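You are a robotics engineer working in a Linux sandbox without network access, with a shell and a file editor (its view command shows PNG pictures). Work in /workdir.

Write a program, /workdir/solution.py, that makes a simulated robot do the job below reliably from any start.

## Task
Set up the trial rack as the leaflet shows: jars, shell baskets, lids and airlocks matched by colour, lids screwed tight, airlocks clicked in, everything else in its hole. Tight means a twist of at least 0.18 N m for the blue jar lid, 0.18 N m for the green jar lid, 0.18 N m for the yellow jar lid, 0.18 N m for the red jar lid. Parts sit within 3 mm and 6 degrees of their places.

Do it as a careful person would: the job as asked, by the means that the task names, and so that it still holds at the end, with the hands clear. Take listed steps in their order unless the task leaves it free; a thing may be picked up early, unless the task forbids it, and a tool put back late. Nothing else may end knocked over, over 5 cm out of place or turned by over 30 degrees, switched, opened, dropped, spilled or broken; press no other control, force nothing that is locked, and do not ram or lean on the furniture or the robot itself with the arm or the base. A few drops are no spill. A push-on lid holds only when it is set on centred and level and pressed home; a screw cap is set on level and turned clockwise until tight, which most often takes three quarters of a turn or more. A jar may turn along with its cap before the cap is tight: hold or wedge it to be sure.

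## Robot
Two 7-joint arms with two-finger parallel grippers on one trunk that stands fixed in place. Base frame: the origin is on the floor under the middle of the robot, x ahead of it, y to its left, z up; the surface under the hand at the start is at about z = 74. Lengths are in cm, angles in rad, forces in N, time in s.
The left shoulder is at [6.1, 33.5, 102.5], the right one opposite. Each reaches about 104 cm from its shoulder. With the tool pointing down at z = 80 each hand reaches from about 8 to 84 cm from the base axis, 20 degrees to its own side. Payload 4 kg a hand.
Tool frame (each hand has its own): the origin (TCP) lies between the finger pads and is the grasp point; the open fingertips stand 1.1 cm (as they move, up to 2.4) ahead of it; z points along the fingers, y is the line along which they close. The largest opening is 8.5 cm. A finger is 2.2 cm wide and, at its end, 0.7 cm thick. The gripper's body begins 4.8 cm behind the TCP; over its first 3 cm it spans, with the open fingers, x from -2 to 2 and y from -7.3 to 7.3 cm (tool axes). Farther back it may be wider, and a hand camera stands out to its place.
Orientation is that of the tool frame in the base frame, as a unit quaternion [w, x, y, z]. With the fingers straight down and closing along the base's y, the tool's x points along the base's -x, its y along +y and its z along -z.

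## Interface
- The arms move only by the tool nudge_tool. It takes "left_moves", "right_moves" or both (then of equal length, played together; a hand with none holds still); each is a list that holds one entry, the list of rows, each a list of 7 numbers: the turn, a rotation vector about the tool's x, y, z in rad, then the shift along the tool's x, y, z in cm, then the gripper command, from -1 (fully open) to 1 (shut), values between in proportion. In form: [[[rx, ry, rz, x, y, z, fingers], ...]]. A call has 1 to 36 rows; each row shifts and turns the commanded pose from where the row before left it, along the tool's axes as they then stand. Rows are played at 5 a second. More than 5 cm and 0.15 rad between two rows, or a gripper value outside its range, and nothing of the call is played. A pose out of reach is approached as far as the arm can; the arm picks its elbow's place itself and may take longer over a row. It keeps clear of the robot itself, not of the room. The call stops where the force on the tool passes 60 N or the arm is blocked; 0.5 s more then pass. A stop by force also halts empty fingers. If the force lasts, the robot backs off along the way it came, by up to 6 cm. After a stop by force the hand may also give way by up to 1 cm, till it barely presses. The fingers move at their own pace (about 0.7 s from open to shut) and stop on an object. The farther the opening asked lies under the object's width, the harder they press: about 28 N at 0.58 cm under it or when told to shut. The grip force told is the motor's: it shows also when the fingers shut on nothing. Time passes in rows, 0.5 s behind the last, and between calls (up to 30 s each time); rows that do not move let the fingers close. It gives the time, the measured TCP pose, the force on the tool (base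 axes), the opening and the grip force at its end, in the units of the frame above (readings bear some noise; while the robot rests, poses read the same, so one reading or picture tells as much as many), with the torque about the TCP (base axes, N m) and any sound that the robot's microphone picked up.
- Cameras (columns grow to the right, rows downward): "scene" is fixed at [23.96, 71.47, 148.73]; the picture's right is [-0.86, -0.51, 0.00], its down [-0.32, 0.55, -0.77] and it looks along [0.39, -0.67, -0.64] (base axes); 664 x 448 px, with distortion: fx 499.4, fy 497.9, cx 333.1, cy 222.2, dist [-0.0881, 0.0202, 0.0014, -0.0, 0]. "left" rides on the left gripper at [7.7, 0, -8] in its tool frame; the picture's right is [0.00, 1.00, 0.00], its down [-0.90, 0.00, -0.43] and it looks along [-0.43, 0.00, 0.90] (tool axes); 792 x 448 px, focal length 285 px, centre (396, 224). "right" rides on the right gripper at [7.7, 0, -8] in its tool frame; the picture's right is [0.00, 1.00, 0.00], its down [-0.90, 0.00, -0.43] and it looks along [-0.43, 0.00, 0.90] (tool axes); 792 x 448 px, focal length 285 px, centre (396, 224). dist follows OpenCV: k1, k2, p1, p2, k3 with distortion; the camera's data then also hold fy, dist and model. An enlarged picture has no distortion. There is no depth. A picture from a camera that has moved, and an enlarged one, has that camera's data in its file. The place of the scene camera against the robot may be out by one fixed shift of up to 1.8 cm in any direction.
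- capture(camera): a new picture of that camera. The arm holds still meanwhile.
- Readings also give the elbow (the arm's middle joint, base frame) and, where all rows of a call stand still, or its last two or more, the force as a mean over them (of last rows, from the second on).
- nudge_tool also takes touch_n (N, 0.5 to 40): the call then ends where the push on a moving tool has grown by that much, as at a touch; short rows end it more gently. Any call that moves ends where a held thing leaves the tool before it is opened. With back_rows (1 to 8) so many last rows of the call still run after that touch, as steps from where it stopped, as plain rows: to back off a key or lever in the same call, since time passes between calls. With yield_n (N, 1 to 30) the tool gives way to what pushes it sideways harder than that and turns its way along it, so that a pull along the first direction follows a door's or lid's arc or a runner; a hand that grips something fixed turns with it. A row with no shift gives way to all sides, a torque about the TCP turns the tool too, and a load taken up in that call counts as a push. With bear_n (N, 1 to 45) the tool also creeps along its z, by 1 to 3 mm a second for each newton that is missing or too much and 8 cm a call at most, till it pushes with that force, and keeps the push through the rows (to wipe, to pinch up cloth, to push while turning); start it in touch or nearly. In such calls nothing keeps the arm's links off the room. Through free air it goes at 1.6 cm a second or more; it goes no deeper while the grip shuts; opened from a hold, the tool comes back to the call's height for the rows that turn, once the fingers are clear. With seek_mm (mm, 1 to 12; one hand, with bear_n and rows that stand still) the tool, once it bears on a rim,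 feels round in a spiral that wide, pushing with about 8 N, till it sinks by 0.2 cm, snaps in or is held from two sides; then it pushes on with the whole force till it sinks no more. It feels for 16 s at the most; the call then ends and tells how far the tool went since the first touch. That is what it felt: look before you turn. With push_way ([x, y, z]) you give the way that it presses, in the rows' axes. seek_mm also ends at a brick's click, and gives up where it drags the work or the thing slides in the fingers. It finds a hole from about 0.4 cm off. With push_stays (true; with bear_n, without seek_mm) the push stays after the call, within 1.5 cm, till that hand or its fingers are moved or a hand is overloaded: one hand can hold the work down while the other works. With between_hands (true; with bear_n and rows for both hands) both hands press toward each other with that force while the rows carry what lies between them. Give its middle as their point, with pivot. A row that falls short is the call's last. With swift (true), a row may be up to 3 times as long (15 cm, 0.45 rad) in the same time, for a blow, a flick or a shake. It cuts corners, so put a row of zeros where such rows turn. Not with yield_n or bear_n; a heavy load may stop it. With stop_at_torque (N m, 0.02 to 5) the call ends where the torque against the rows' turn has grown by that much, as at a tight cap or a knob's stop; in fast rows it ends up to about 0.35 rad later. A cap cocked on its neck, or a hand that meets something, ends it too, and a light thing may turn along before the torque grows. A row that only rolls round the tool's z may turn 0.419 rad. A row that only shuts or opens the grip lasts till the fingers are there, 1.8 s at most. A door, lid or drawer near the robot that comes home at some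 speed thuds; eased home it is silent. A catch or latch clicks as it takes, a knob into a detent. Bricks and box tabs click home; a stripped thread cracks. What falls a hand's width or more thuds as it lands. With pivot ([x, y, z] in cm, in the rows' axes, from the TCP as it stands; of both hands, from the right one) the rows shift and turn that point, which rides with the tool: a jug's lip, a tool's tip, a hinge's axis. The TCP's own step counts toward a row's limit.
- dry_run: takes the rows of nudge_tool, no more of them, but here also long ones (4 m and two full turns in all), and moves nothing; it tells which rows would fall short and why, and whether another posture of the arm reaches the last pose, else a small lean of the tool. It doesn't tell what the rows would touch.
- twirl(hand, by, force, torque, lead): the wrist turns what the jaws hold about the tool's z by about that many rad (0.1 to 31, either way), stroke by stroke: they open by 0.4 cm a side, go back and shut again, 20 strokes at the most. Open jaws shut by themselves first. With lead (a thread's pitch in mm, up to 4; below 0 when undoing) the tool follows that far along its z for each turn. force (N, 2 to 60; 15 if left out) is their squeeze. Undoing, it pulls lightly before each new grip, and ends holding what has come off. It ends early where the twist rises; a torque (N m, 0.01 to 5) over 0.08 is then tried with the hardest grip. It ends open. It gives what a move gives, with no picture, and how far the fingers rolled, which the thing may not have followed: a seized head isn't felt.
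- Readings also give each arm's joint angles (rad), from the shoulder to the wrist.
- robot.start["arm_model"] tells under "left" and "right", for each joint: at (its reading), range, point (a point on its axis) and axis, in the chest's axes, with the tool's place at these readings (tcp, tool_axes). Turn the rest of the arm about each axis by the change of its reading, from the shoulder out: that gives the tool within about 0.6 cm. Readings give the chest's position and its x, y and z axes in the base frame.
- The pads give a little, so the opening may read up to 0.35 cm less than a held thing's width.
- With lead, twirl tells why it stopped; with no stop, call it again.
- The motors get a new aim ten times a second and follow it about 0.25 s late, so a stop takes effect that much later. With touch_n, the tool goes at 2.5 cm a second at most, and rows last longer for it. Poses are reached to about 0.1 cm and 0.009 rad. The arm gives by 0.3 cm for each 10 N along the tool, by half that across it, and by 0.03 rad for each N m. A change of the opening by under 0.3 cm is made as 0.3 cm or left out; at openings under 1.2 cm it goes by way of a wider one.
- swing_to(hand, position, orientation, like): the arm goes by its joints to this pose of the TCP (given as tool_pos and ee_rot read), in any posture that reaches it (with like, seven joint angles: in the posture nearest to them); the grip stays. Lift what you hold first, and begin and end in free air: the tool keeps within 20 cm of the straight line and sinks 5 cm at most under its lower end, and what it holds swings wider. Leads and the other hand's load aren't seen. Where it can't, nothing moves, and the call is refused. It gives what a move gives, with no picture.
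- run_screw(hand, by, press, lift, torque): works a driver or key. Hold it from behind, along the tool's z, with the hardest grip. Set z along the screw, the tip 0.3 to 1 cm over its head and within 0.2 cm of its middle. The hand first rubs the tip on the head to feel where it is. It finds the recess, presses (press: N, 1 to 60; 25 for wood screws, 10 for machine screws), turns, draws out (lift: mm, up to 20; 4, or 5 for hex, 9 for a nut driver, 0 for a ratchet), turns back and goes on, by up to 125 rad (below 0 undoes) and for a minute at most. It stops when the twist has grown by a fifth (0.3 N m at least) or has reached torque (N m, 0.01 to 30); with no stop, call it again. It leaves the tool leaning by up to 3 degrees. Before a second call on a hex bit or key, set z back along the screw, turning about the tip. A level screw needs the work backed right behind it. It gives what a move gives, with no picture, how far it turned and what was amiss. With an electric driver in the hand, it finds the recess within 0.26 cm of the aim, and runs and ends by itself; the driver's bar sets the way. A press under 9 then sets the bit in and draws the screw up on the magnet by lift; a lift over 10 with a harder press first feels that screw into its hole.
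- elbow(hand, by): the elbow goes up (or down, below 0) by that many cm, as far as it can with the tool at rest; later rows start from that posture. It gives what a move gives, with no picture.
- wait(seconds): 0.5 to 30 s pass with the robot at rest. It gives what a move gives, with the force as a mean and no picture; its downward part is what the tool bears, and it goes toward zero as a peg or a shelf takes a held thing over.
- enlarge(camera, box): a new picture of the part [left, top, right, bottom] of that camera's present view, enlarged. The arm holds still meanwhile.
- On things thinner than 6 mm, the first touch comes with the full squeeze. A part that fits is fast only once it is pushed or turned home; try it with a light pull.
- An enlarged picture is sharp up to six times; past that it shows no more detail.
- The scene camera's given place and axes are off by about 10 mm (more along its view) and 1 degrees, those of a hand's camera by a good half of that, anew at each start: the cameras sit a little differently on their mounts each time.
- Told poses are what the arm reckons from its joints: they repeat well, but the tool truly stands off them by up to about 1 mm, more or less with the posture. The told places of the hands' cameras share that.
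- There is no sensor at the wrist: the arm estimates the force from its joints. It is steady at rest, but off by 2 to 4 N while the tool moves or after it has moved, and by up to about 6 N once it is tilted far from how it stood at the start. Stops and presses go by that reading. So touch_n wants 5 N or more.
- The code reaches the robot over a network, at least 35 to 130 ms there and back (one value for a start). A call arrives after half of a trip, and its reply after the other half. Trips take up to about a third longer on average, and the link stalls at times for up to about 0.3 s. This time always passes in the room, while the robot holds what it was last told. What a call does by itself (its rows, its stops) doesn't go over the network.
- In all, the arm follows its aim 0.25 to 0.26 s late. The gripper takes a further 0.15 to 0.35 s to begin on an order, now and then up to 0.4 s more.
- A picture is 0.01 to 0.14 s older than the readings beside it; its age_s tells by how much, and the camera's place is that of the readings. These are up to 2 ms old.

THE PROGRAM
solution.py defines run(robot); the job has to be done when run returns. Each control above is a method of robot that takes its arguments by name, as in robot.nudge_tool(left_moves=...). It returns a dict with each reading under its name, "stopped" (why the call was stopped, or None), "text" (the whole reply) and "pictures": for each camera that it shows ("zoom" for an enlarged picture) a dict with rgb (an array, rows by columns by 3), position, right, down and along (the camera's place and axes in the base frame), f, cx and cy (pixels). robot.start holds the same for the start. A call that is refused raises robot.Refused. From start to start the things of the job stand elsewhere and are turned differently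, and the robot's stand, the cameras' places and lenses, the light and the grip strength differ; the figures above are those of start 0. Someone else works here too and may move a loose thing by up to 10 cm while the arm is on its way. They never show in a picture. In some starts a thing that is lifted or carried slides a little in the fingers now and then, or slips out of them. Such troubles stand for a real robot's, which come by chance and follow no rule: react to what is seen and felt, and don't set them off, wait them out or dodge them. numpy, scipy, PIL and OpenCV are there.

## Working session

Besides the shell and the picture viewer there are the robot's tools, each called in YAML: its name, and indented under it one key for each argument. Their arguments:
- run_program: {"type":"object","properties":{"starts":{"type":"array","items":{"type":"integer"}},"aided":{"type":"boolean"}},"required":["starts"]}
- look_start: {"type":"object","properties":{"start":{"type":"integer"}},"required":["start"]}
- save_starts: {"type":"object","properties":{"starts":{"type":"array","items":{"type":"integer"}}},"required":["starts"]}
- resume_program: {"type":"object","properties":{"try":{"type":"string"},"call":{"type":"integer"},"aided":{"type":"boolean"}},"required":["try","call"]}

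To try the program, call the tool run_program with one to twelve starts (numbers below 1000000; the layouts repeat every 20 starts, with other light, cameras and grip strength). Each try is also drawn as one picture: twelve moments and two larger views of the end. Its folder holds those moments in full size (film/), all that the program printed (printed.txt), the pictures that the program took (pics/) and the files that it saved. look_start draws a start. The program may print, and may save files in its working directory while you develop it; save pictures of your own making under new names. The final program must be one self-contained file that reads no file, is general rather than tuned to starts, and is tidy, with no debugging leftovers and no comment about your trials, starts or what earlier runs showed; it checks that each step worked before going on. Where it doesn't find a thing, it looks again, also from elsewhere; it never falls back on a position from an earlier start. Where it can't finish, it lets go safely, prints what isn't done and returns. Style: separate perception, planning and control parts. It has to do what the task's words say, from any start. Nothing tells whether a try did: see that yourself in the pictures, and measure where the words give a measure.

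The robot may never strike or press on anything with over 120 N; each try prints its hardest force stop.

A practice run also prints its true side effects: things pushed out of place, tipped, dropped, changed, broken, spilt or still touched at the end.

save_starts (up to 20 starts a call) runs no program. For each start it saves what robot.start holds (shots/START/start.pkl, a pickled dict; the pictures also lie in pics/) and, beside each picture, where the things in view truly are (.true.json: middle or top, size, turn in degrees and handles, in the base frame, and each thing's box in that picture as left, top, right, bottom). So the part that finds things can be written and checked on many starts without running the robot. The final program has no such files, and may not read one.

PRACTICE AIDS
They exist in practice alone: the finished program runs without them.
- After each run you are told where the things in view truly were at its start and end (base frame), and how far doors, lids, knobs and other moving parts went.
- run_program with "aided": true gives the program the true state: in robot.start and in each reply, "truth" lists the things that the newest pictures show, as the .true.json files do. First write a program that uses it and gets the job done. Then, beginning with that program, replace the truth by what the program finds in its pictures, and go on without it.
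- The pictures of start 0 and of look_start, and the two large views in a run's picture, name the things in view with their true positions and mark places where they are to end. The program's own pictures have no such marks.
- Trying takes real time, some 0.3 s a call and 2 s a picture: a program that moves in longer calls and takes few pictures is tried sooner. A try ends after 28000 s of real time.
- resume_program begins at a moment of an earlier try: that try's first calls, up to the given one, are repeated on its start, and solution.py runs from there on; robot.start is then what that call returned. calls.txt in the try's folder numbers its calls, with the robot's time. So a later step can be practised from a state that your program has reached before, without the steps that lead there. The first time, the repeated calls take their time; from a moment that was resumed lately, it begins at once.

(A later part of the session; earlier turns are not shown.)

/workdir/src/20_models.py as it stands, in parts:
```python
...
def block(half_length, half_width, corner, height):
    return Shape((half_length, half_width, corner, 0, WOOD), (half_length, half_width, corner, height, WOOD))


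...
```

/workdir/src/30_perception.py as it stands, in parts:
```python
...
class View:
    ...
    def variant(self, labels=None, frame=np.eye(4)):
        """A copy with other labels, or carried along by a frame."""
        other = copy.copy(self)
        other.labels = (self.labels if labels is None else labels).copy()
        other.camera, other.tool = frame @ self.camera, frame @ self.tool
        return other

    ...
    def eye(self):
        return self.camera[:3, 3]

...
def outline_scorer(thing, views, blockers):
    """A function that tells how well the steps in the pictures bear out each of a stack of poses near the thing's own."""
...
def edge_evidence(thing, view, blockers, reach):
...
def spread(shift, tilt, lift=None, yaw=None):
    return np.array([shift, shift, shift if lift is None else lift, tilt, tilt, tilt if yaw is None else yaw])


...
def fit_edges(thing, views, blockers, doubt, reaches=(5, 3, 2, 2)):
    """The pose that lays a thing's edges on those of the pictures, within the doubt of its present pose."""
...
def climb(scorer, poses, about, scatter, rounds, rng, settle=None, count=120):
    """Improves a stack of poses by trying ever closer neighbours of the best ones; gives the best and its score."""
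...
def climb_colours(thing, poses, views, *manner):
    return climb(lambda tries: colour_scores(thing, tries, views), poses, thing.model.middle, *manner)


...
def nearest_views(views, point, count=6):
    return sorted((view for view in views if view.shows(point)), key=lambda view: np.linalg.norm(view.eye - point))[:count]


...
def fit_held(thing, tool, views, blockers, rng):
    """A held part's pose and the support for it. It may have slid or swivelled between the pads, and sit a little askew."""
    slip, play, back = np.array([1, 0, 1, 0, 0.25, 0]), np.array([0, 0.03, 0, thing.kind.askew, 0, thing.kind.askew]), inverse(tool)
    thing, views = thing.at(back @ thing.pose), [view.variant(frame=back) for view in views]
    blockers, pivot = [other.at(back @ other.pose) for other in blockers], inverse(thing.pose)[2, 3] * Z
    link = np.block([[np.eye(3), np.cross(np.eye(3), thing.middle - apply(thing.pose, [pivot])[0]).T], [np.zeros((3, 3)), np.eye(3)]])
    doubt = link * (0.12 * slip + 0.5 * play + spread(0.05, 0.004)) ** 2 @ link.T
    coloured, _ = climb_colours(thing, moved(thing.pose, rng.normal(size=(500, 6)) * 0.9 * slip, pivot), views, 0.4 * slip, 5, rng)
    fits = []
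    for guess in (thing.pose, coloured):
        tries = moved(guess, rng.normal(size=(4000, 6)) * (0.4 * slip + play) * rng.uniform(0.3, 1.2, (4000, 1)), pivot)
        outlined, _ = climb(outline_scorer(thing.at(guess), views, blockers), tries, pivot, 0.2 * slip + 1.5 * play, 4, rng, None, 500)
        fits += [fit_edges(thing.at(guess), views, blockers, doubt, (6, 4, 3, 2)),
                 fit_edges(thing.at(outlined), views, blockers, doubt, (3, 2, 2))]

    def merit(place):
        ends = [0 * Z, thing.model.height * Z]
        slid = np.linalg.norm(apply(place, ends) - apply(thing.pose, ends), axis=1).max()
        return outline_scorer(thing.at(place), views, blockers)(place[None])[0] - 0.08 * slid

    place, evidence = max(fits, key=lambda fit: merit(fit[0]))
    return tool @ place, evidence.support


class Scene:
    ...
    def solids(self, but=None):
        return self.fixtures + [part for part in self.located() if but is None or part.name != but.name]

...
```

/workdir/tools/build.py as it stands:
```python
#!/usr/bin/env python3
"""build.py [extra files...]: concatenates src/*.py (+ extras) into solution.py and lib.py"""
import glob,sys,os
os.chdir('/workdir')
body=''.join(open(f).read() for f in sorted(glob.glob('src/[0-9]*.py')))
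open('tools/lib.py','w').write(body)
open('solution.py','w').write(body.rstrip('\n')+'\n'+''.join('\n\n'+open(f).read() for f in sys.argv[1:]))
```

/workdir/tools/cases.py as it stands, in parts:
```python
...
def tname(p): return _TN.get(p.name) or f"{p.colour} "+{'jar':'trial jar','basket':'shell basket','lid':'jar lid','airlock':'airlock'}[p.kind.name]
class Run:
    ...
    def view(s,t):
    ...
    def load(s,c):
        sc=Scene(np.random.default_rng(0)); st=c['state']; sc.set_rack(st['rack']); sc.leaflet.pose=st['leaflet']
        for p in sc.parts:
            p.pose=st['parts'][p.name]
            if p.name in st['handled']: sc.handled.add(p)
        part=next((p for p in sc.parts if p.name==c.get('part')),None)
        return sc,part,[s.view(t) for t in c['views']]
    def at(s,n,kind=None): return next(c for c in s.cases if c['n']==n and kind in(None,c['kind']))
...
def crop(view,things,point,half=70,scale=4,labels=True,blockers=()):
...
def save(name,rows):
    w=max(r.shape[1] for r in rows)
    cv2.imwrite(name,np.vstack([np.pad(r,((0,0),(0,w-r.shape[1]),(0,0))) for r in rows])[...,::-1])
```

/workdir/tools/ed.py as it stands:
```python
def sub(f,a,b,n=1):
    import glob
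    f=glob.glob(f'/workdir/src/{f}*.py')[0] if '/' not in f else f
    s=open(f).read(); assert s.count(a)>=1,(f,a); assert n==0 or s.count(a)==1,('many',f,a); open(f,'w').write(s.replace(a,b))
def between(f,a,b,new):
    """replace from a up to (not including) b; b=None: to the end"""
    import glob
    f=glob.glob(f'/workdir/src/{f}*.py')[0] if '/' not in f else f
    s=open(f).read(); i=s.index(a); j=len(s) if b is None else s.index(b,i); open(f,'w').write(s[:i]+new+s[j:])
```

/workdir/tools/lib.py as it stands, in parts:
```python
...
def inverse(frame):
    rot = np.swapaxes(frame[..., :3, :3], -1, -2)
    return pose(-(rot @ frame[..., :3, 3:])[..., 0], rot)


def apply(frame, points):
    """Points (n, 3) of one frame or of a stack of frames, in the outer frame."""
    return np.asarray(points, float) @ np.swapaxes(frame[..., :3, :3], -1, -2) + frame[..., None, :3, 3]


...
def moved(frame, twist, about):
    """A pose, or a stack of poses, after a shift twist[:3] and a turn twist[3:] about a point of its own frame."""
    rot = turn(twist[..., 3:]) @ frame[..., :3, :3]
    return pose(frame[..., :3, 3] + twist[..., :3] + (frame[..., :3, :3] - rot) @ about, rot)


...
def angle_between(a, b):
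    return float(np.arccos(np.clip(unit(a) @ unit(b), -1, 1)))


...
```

```bash
cd /workdir; cat > /tmp/dump.py <<'EOF'
from cases import *
def cands(thing, tool, views, blockers, rng):
    slip, play, back = np.array([1, 0, 1, 0, 0.25, 0]), np.array([0, 0.03, 0, thing.kind.askew, 0, thing.kind.askew]), inverse(tool)
    thing, views = thing.at(back @ thing.pose), [view.variant(frame=back) for view in views]
    blockers, pivot = [other.at(back @ other.pose) for other in blockers], inverse(thing.pose)[2, 3] * Z
    link = np.block([[np.eye(3), np.cross(np.eye(3), thing.middle - apply(thing.pose, [pivot])[0]).T], [np.zeros((3, 3)), np.eye(3)]])
    doubt = link * (0.12 * slip + 0.5 * play + spread(0.05, 0.004)) ** 2 @ link.T
    firm = link * (0.1 * slip*[1,1,1,1,.5,1] + 0.3 * play + spread(0.05, 0.004)) ** 2 @ link.T
    coloured, _ = climb_colours(thing, moved(thing.pose, rng.normal(size=(500, 6)) * 0.9 * slip, pivot), views, 0.4 * slip, 5, rng)
    fits = [fit_edges(thing, views, blockers, firm, (6, 4, 3, 2))]
    for guess in (thing.pose, coloured):
        tries = moved(guess, rng.normal(size=(4000, 6)) * (0.4 * slip + play) * rng.uniform(0.3, 1.2, (4000, 1)), pivot)
        outlined, _ = climb(outline_scorer(thing.at(guess), views, blockers), tries, pivot, 0.2 * slip + 1.5 * play, 4, rng, None, 500)
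        fits += [fit_edges(thing.at(guess), views, blockers, doubt, (6, 4, 3, 2)),
                 fit_edges(thing.at(outlined), views, blockers, doubt, (3, 2, 2))]
    out=[]
    for place,_ in fits:
        ends = [0 * Z, thing.model.height * Z]
        seen=[edge_evidence(thing.at(place), view, blockers, 2) for view in views]
        out.append(dict(pose=tool@place,slid=np.linalg.norm(apply(place, ends) - apply(thing.pose, ends), axis=1).max(),
            outline=outline_scorer(thing.at(place), views, blockers)(place[None])[0],sup=[(e.fitting,e.expected) for e in seen]))
    return out
rng=np.random.default_rng(1); D=[]
for d in sys.argv[2:]:
    R=Run(d)
    for c in R.cases:
        if c['kind']!='held' or len(c['views'])<2: continue
        sc,part,V=R.load(c); t=c['truth'].get(tname(part)); V[0]=V[0].variant(V[0].all_labels); tool=c['tool']
        sets=[cands(part.at(c['pose']),tool,V,sc.solids(),sc.rng)]
        for amp in (0.4,1):
            tw=rng.uniform(-1,1,6)*[0.6,0,0.8,0,0.17,0]*amp
            sets.append(cands(part.at(tool@moved(inverse(tool)@c["pose"],tw,(inverse(c["pose"])@tool)[2,3]*Z)),tool,V,sc.solids(),sc.rng))
        D.append(dict(d=d,n=c['n'],name=part.name,kind=part.kind.name,h=part.model.height,t=t,sets=sets))
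pickle.dump(D,open(sys.argv[1],'wb'))
EOF
(tools/py /tmp/dump.py /tmp/D1.pkl 013_start1 013_start3 013_start7 &  tools/py /tmp/dump.py /tmp/D2.pkl 013_start12 013_start13 013_start16; wait)
cat > /tmp/tune.py <<'EOF'
from cases import *
D=pickle.load(open('/tmp/D1.pkl','rb'))+pickle.load(open('/tmp/D2.pkl','rb'))
def ls(c): return np.mean([np.log((f+5)/(e+8)) for f,e in c['sup']])
def run(wo,ws,wp,bonus,use,verbose=False):
    E=[[],[],[]]
    for x in D:
        t=x['t']
        for k,S in enumerate(x['sets']):
            m=[wo*c['outline']+ws*ls(c)-wp*c['slid']+bonus*(i==use[0]) if i in use else -9 for i,c in enumerate(S)]
            p=S[int(np.argmax(m))]['pose']; mid=p[:3,3]+p[:3,2]*x['h']/2
            if k==0: ref=p
            if t and t['tilt']<170:
                e=np.hypot(np.linalg.norm((mid-t['centre'])[:2]),np.radians(np.degrees(angle_between(p[:3,2],Z))-t['tilt'])*x['h']/2)
                E[k].append(e)
                if verbose and e>0.2: print(x['d'],x['n'],x['name'],k,e.round(2),int(np.argmax(m)),np.round(m,2))
            if verbose and k==0 and (x['d'],x['n']) in(('013_start3',482),('013_start13',520),('013_start16',490)): print('SPECIAL',x['n'],int(np.argmax(m)),np.round(m,2),[c['pose'][:2,3].round(2) for c in S])
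    return [(round(float(np.sqrt(np.mean(np.square(e)))),3),int(np.sum(np.array(e)>0.2))) for e in E]
for use in ((0,2,3,4),(1,2,3,4),(0,2,4)):
  for wo,ws in ((1,0),(0,1),(1,1),(1,2),(1,.5)):
    for bonus in (0,0.05,0.1):
        print(use,wo,ws,bonus,run(wo,ws,0.08*(wo+ws),bonus*(wo+ws)/1.5,use))
run(1,1,0.16,0.07,(0,2,3,4),True)
EOF
tools/py /tmp/tune.py
```

```text
(0, 2, 3, 4) 1 0 0 [(0.111, 3), (0.107, 2), (0.106, 3)]
(0, 2, 3, 4) 1 0 0.05 [(0.109, 3), (0.108, 3), (0.106, 3)]
(0, 2, 3, 4) 1 0 0.1 [(0.109, 5), (0.109, 4), (0.109, 5)]
(0, 2, 3, 4) 0 1 0 [(0.107, 3), (0.102, 1), (0.105, 2)]
(0, 2, 3, 4) 0 1 0.05 [(0.108, 4), (0.103, 2), (0.106, 3)]
(0, 2, 3, 4) 0 1 0.1 [(0.103, 3), (0.105, 3), (0.107, 4)]
(0, 2, 3, 4) 1 1 0 [(0.109, 3), (0.105, 2), (0.106, 3)]
(0, 2, 3, 4) 1 1 0.05 [(0.109, 4), (0.106, 3), (0.106, 3)]
(0, 2, 3, 4) 1 1 0.1 [(0.106, 4), (0.109, 4), (0.109, 5)]
(0, 2, 3, 4) 1 2 0 [(0.109, 4), (0.105, 2), (0.106, 3)]
(0, 2, 3, 4) 1 2 0.05 [(0.11, 5), (0.107, 3), (0.108, 4)]
(0, 2, 3, 4) 1 2 0.1 [(0.108, 5), (0.108, 4), (0.109, 5)]
(0, 2, 3, 4) 1 0.5 0 [(0.109, 3), (0.106, 2), (0.105, 3)]
(0, 2, 3, 4) 1 0.5 0.05 [(0.109, 4), (0.108, 4), (0.105, 3)]
(0, 2, 3, 4) 1 0.5 0.1 [(0.107, 5), (0.109, 4), (0.107, 5)]
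(1, 2, 3, 4) 1 0 0 [(0.11, 3), (0.107, 2), (0.106, 3)]
(1, 2, 3, 4) 1 0 0.05 [(0.109, 3), (0.109, 3), (0.107, 4)]
(1, 2, 3, 4) 1 0 0.1 [(0.108, 5), (0.108, 3), (0.107, 4)]
(1, 2, 3, 4) 0 1 0 [(0.106, 3), (0.102, 1), (0.105, 2)]
(1, 2, 3, 4) 0 1 0.05 [(0.105, 3), (0.103, 2), (0.106, 3)]
(1, 2, 3, 4) 0 1 0.1 [(0.105, 3), (0.104, 2), (0.108, 4)]
(1, 2, 3, 4) 1 1 0 [(0.109, 3), (0.106, 2), (0.106, 3)]
(1, 2, 3, 4) 1 1 0.05 [(0.109, 4), (0.106, 3), (0.107, 4)]
(1, 2, 3, 4) 1 1 0.1 [(0.106, 4), (0.107, 3), (0.107, 4)]
(1, 2, 3, 4) 1 2 0 [(0.109, 4), (0.105, 2), (0.106, 3)]
(1, 2, 3, 4) 1 2 0.05 [(0.11, 5), (0.106, 3), (0.107, 4)]
(1, 2, 3, 4) 1 2 0.1 [(0.105, 4), (0.107, 3), (0.108, 4)]
(1, 2, 3, 4) 1 0.5 0 [(0.109, 3), (0.106, 2), (0.105, 3)]
(1, 2, 3, 4) 1 0.5 0.05 [(0.109, 4), (0.107, 3), (0.105, 4)]
(1, 2, 3, 4) 1 0.5 0.1 [(0.105, 4), (0.107, 3), (0.106, 4)]
(0, 2, 4) 1 0 0 [(0.109, 2), (0.105, 1), (0.103, 2)]
(0, 2, 4) 1 0 0.05 [(0.108, 2), (0.107, 2), (0.103, 2)]
(0, 2, 4) 1 0 0.1 [(0.108, 4), (0.107, 3), (0.106, 4)]
(0, 2, 4) 0 1 0 [(0.107, 4), (0.104, 1), (0.105, 2)]
(0, 2, 4) 0 1 0.05 [(0.108, 5), (0.105, 2), (0.106, 3)]
(0, 2, 4) 0 1 0.1 [(0.104, 4), (0.105, 3), (0.107, 4)]
(0, 2, 4) 1 1 0 [(0.107, 2), (0.104, 1), (0.104, 2)]
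(0, 2, 4) 1 1 0.05 [(0.107, 3), (0.106, 2), (0.104, 2)]
(0, 2, 4) 1 1 0.1 [(0.106, 4), (0.108, 3), (0.106, 4)]
(0, 2, 4) 1 2 0 [(0.107, 3), (0.105, 1), (0.104, 2)]
(0, 2, 4) 1 2 0.05 [(0.108, 4), (0.106, 2), (0.105, 3)]
(0, 2, 4) 1 2 0.1 [(0.108, 5), (0.107, 3), (0.106, 4)]
(0, 2, 4) 1 0.5 0 [(0.107, 2), (0.105, 1), (0.103, 2)]
(0, 2, 4) 1 0.5 0.05 [(0.107, 3), (0.106, 3), (0.103, 2)]
(0, 2, 4) 1 0.5 0.1 [(0.106, 4), (0.107, 3), (0.105, 4)]
013_start1 366 yellow jar 0 0.21 0 [ 1.14 -9.    1.05  0.06  0.2 ]
013_start1 366 yellow jar 1 0.23 0 [ 1.05 -9.    1.03 -0.1   0.1 ]
013_start1 366 yellow jar 2 0.2 4 [ 0.32 -9.    0.98  0.24  0.99]
013_start1 403 yellow basket 0 0.24 2 [ 0.88 -9.    0.96 -0.3   0.36]
013_start1 403 yellow basket 1 0.23 2 [ 0.35 -9.    1.    0.06  0.24]
013_start1 646 cup 0 0.22 3 [ 1.25 -9.    1.25  1.31  1.29]
013_start1 646 cup 1 0.23 3 [ 1.07 -9.    1.22  1.31  1.25]
013_start1 646 cup 2 0.23 3 [-0.34 -9.    1.09  1.17  1.06]
SPECIAL 482 2 [ 0.67 -9.    1.05 -0.46 -0.06] [array([62.11, -4.24]), array([62.11, -4.25]), array([61.84, -3.87]), array([62.45, -2.71]), array([62.04, -2.79])]
013_start7 458 blue airlock 2 0.26 2 [ 0.29 -9.    0.97 -0.3   0.74]
013_start12 171 red basket 2 0.21 0 [ 1.31 -9.    1.24  0.88  1.31]
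SPECIAL 520 2 [ 0.36 -9.    1.26 -0.1   0.35] [array([57.21, -7.73]), array([57.21, -7.72]), array([57.77, -7.89]), array([ 57.96, -10.55]), array([57.35, -9.28])]
013_start13 687 marker 0 0.21 0 [ 1.37 -9.    1.33  0.19  0.55]
SPECIAL 490 2 [ 0.65 -9.    0.82  0.7   0.82] [array([52.16, -5.45]), array([52.17, -5.44]), array([52.29, -5.68]), array([52.09, -5.73]), array([52.38, -5.69])]
```

```bash
cd /workdir; cat > /tmp/e.py <<'EOF'
from ed import *
between('30','    fits = []\n    for guess in (thing.pose, coloured):','    place, evidence = max(fits','''    fits = [fit_edges(thing, views, blockers, doubt, (6, 4, 3, 2))]
    for guess in (thing.pose, coloured):
        tries = moved(guess, rng.normal(size=(4000, 6)) * (0.4 * slip + play) * rng.uniform(0.3, 1.2, (4000, 1)), pivot)
        outlined, _ = climb(outline_scorer(thing.at(guess), views, blockers), tries, pivot, 0.2 * slip + 1.5 * play, 4, rng, None, 500)
        fits.append(fit_edges(thing.at(outlined), views, blockers, doubt, (3, 2, 2)))

    def merit(place):
        seen, ends = [edge_evidence(thing.at(place), view, blockers, 2) for view in views], [0 * Z, thing.model.height * Z]
        return (outline_scorer(thing.at(place), views, blockers)(place[None])[0]
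                + np.mean([np.log((each.fitting + 5) / (each.expected + 8)) for each in seen])
                - 0.16 * np.linalg.norm(apply(place, ends) - apply(thing.pose, ends), axis=1).max())

''')
EOF
tools/py /tmp/e.py; python3 tools/build.py; cat > /tmp/c3.py <<'EOF'
from cases import *
rows=[]
R=Run('013_start16')
print([(c['kind'],c['n'],c.get('part')) for c in R.cases if c['n']<170])
for n in (91,136):
    c=R.at(n,'update'); sc,_,V=R.load(c)
    nxt=next(k for k in R.cases if k['n']>n and k.get('part')=='blue jar'); sc2,part,_=R.load(nxt)
    vs=nearest_views(V,part.middle,5)
    rows.append(np.hstack([crop(v,[part],part.middle,half=45,scale=4,labels=False)[:,:360] for v in vs]))
    rows.append(np.hstack([crop(v,[part],part.middle,half=45,scale=4,labels=False)[:,360:] for v in vs]))
r=[]
for n in (93,138):
    c=R.at(n,'refit'); sc,part,V=R.load(c); r.append(crop(V[0],[part],part.middle,half=75,scale=3,labels=False))
rows.append(np.hstack(r))
save('/tmp/a.png',rows)
EOF
tools/py /tmp/c3.py
```

```text
[('update', 38, None), ('refit', 40, 'green jar'), ('held', 47, 'green jar'), ('refit', 53, 'green jar'), ('refit', 59, 'yellow jar'), ('held', 66, 'yellow jar'), ('refit', 72, 'yellow jar'), ('refit', 76, 'red jar'), ('held', 83, 'red jar'), ('refit', 89, 'red jar'), ('refit', 93, 'blue jar'), ('held', 98, 'blue jar'), ('held', 100, 'blue jar'), ('refit', 105, 'blue jar'), ('update', 136, None), ('refit', 138, 'blue jar'), ('held', 144, 'blue jar'), ('held', 146, 'blue jar'), ('refit', 151, 'blue jar'), ('refit', 154, 'blue jar'), ('held', 161, 'blue jar'), ('refit', 167, 'blue jar')]Traceback (most recent call last):
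  File "/tmp/c3.py", line 6, in <module>
    c=R.at(n,'update'); sc,_,V=R.load(c)
  File "/workdir/tools/cases.py", line 32, in at
    def at(s,n,kind=None): return next(c for c in s.cases if c['n']==n and kind in(None,c['kind']))
                                  ~~~~^^^^^^^^^^^^^^^^^^^^^^^^^^^^^^^^^^^^^^^^^^^^^^^^^^^^^^^^^^^^^
StopIteration
```

View /tmp/a.png

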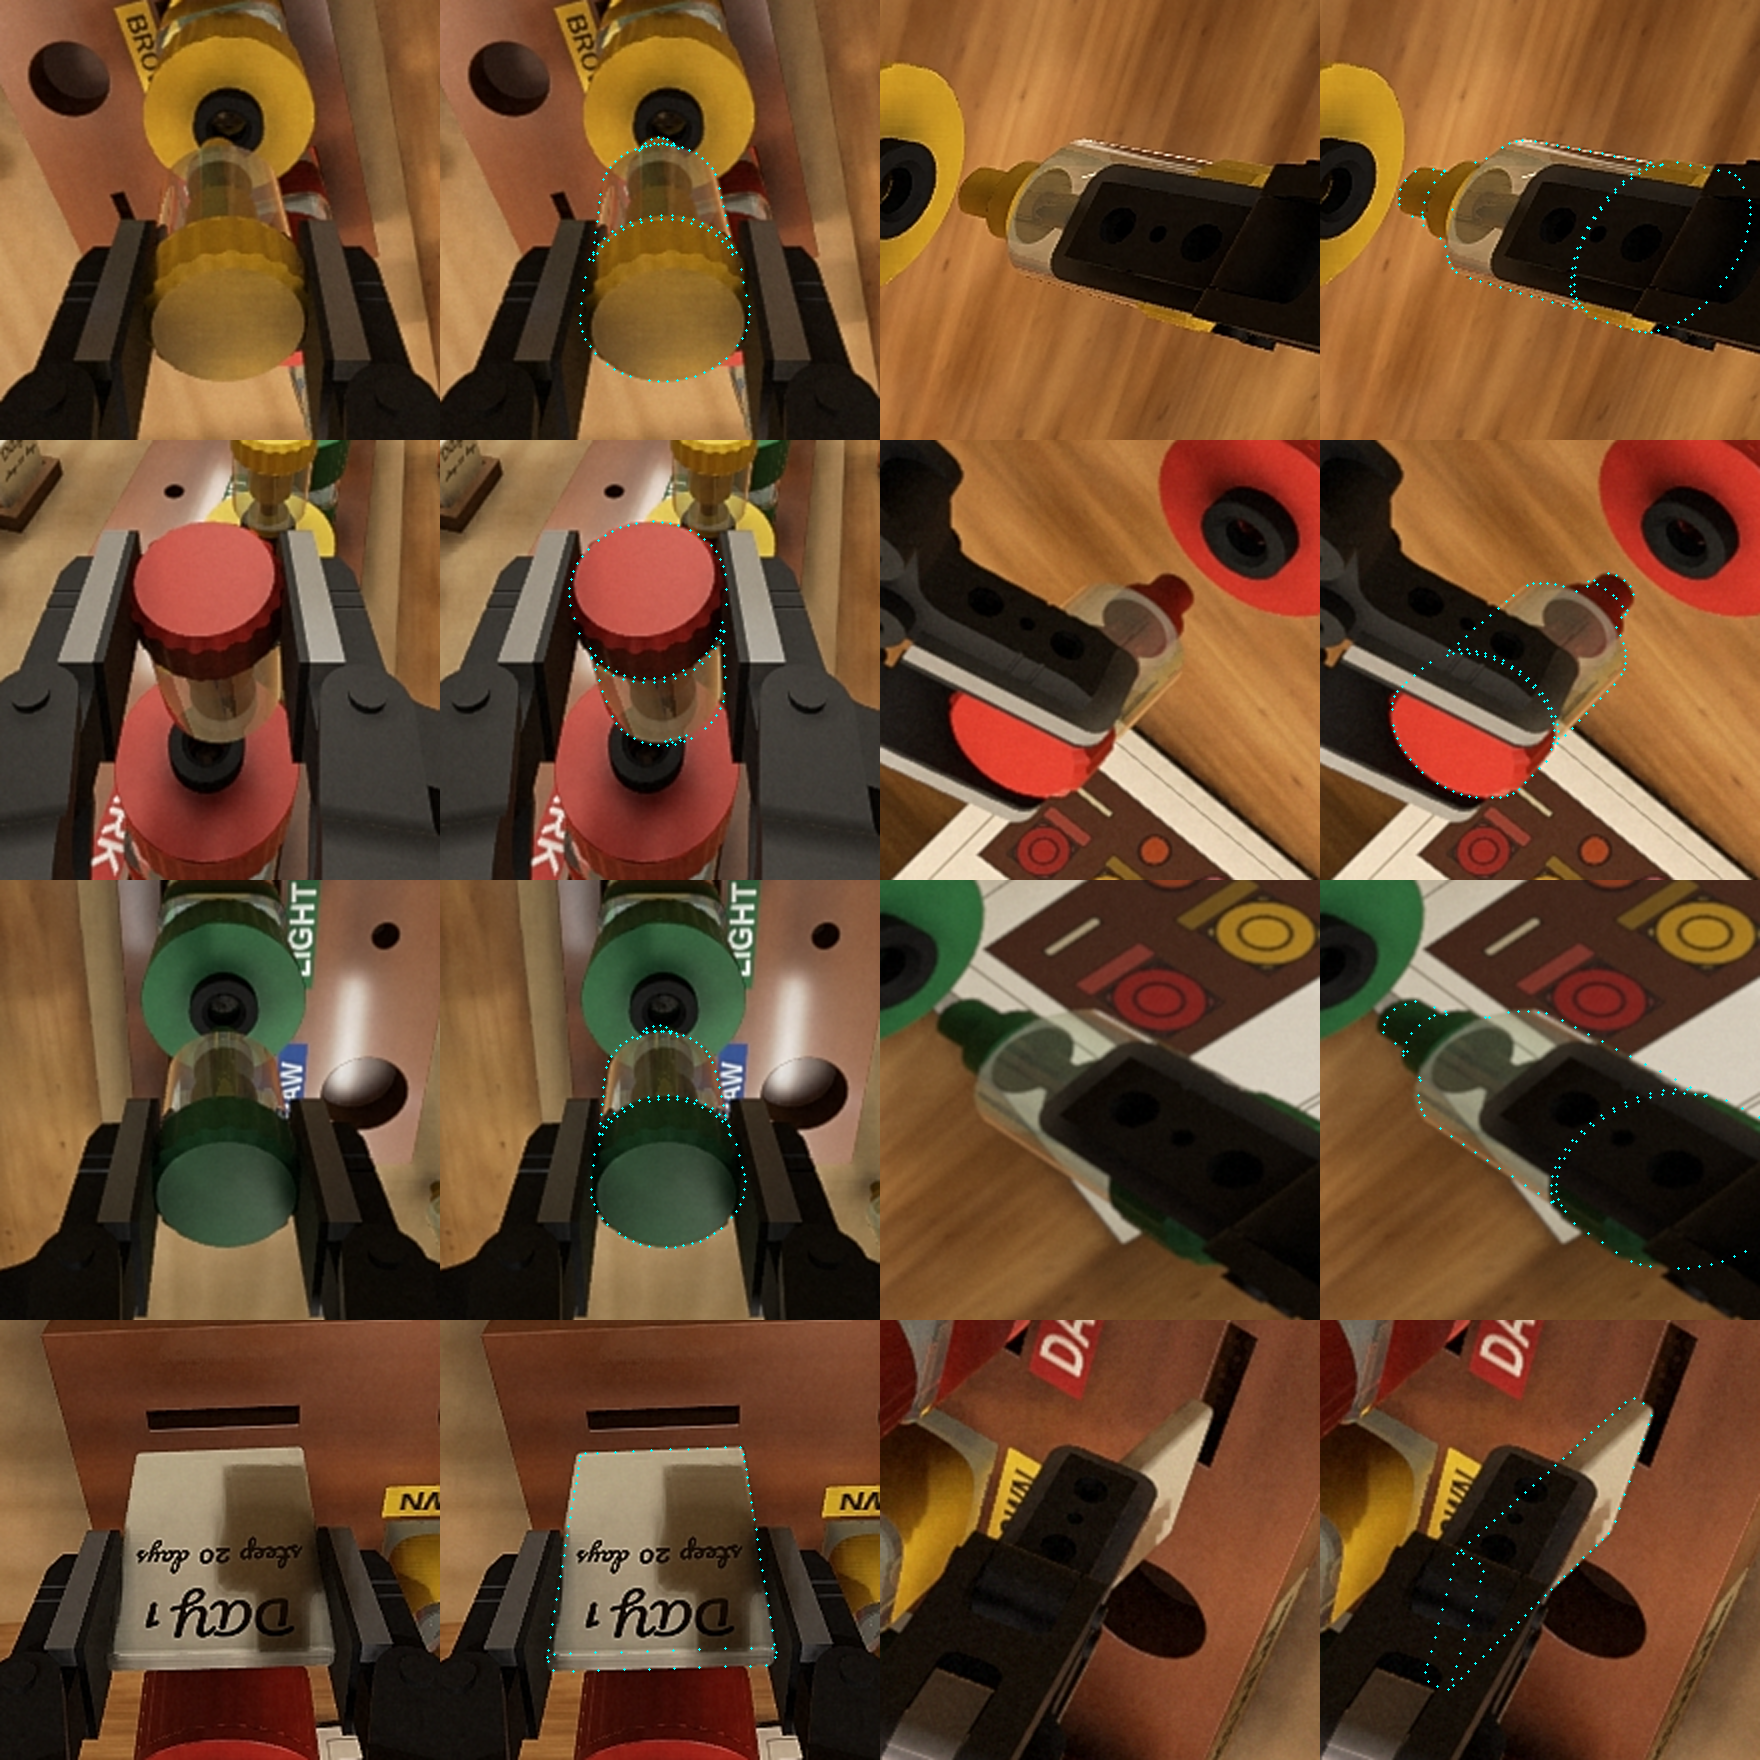

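```bash
cd /workdir; sed -i 's/for n in (91,136):/for n in (38,136):/' /tmp/c3.py; tools/py /tmp/c3.py >/dev/null
```

```text
(no output)
```

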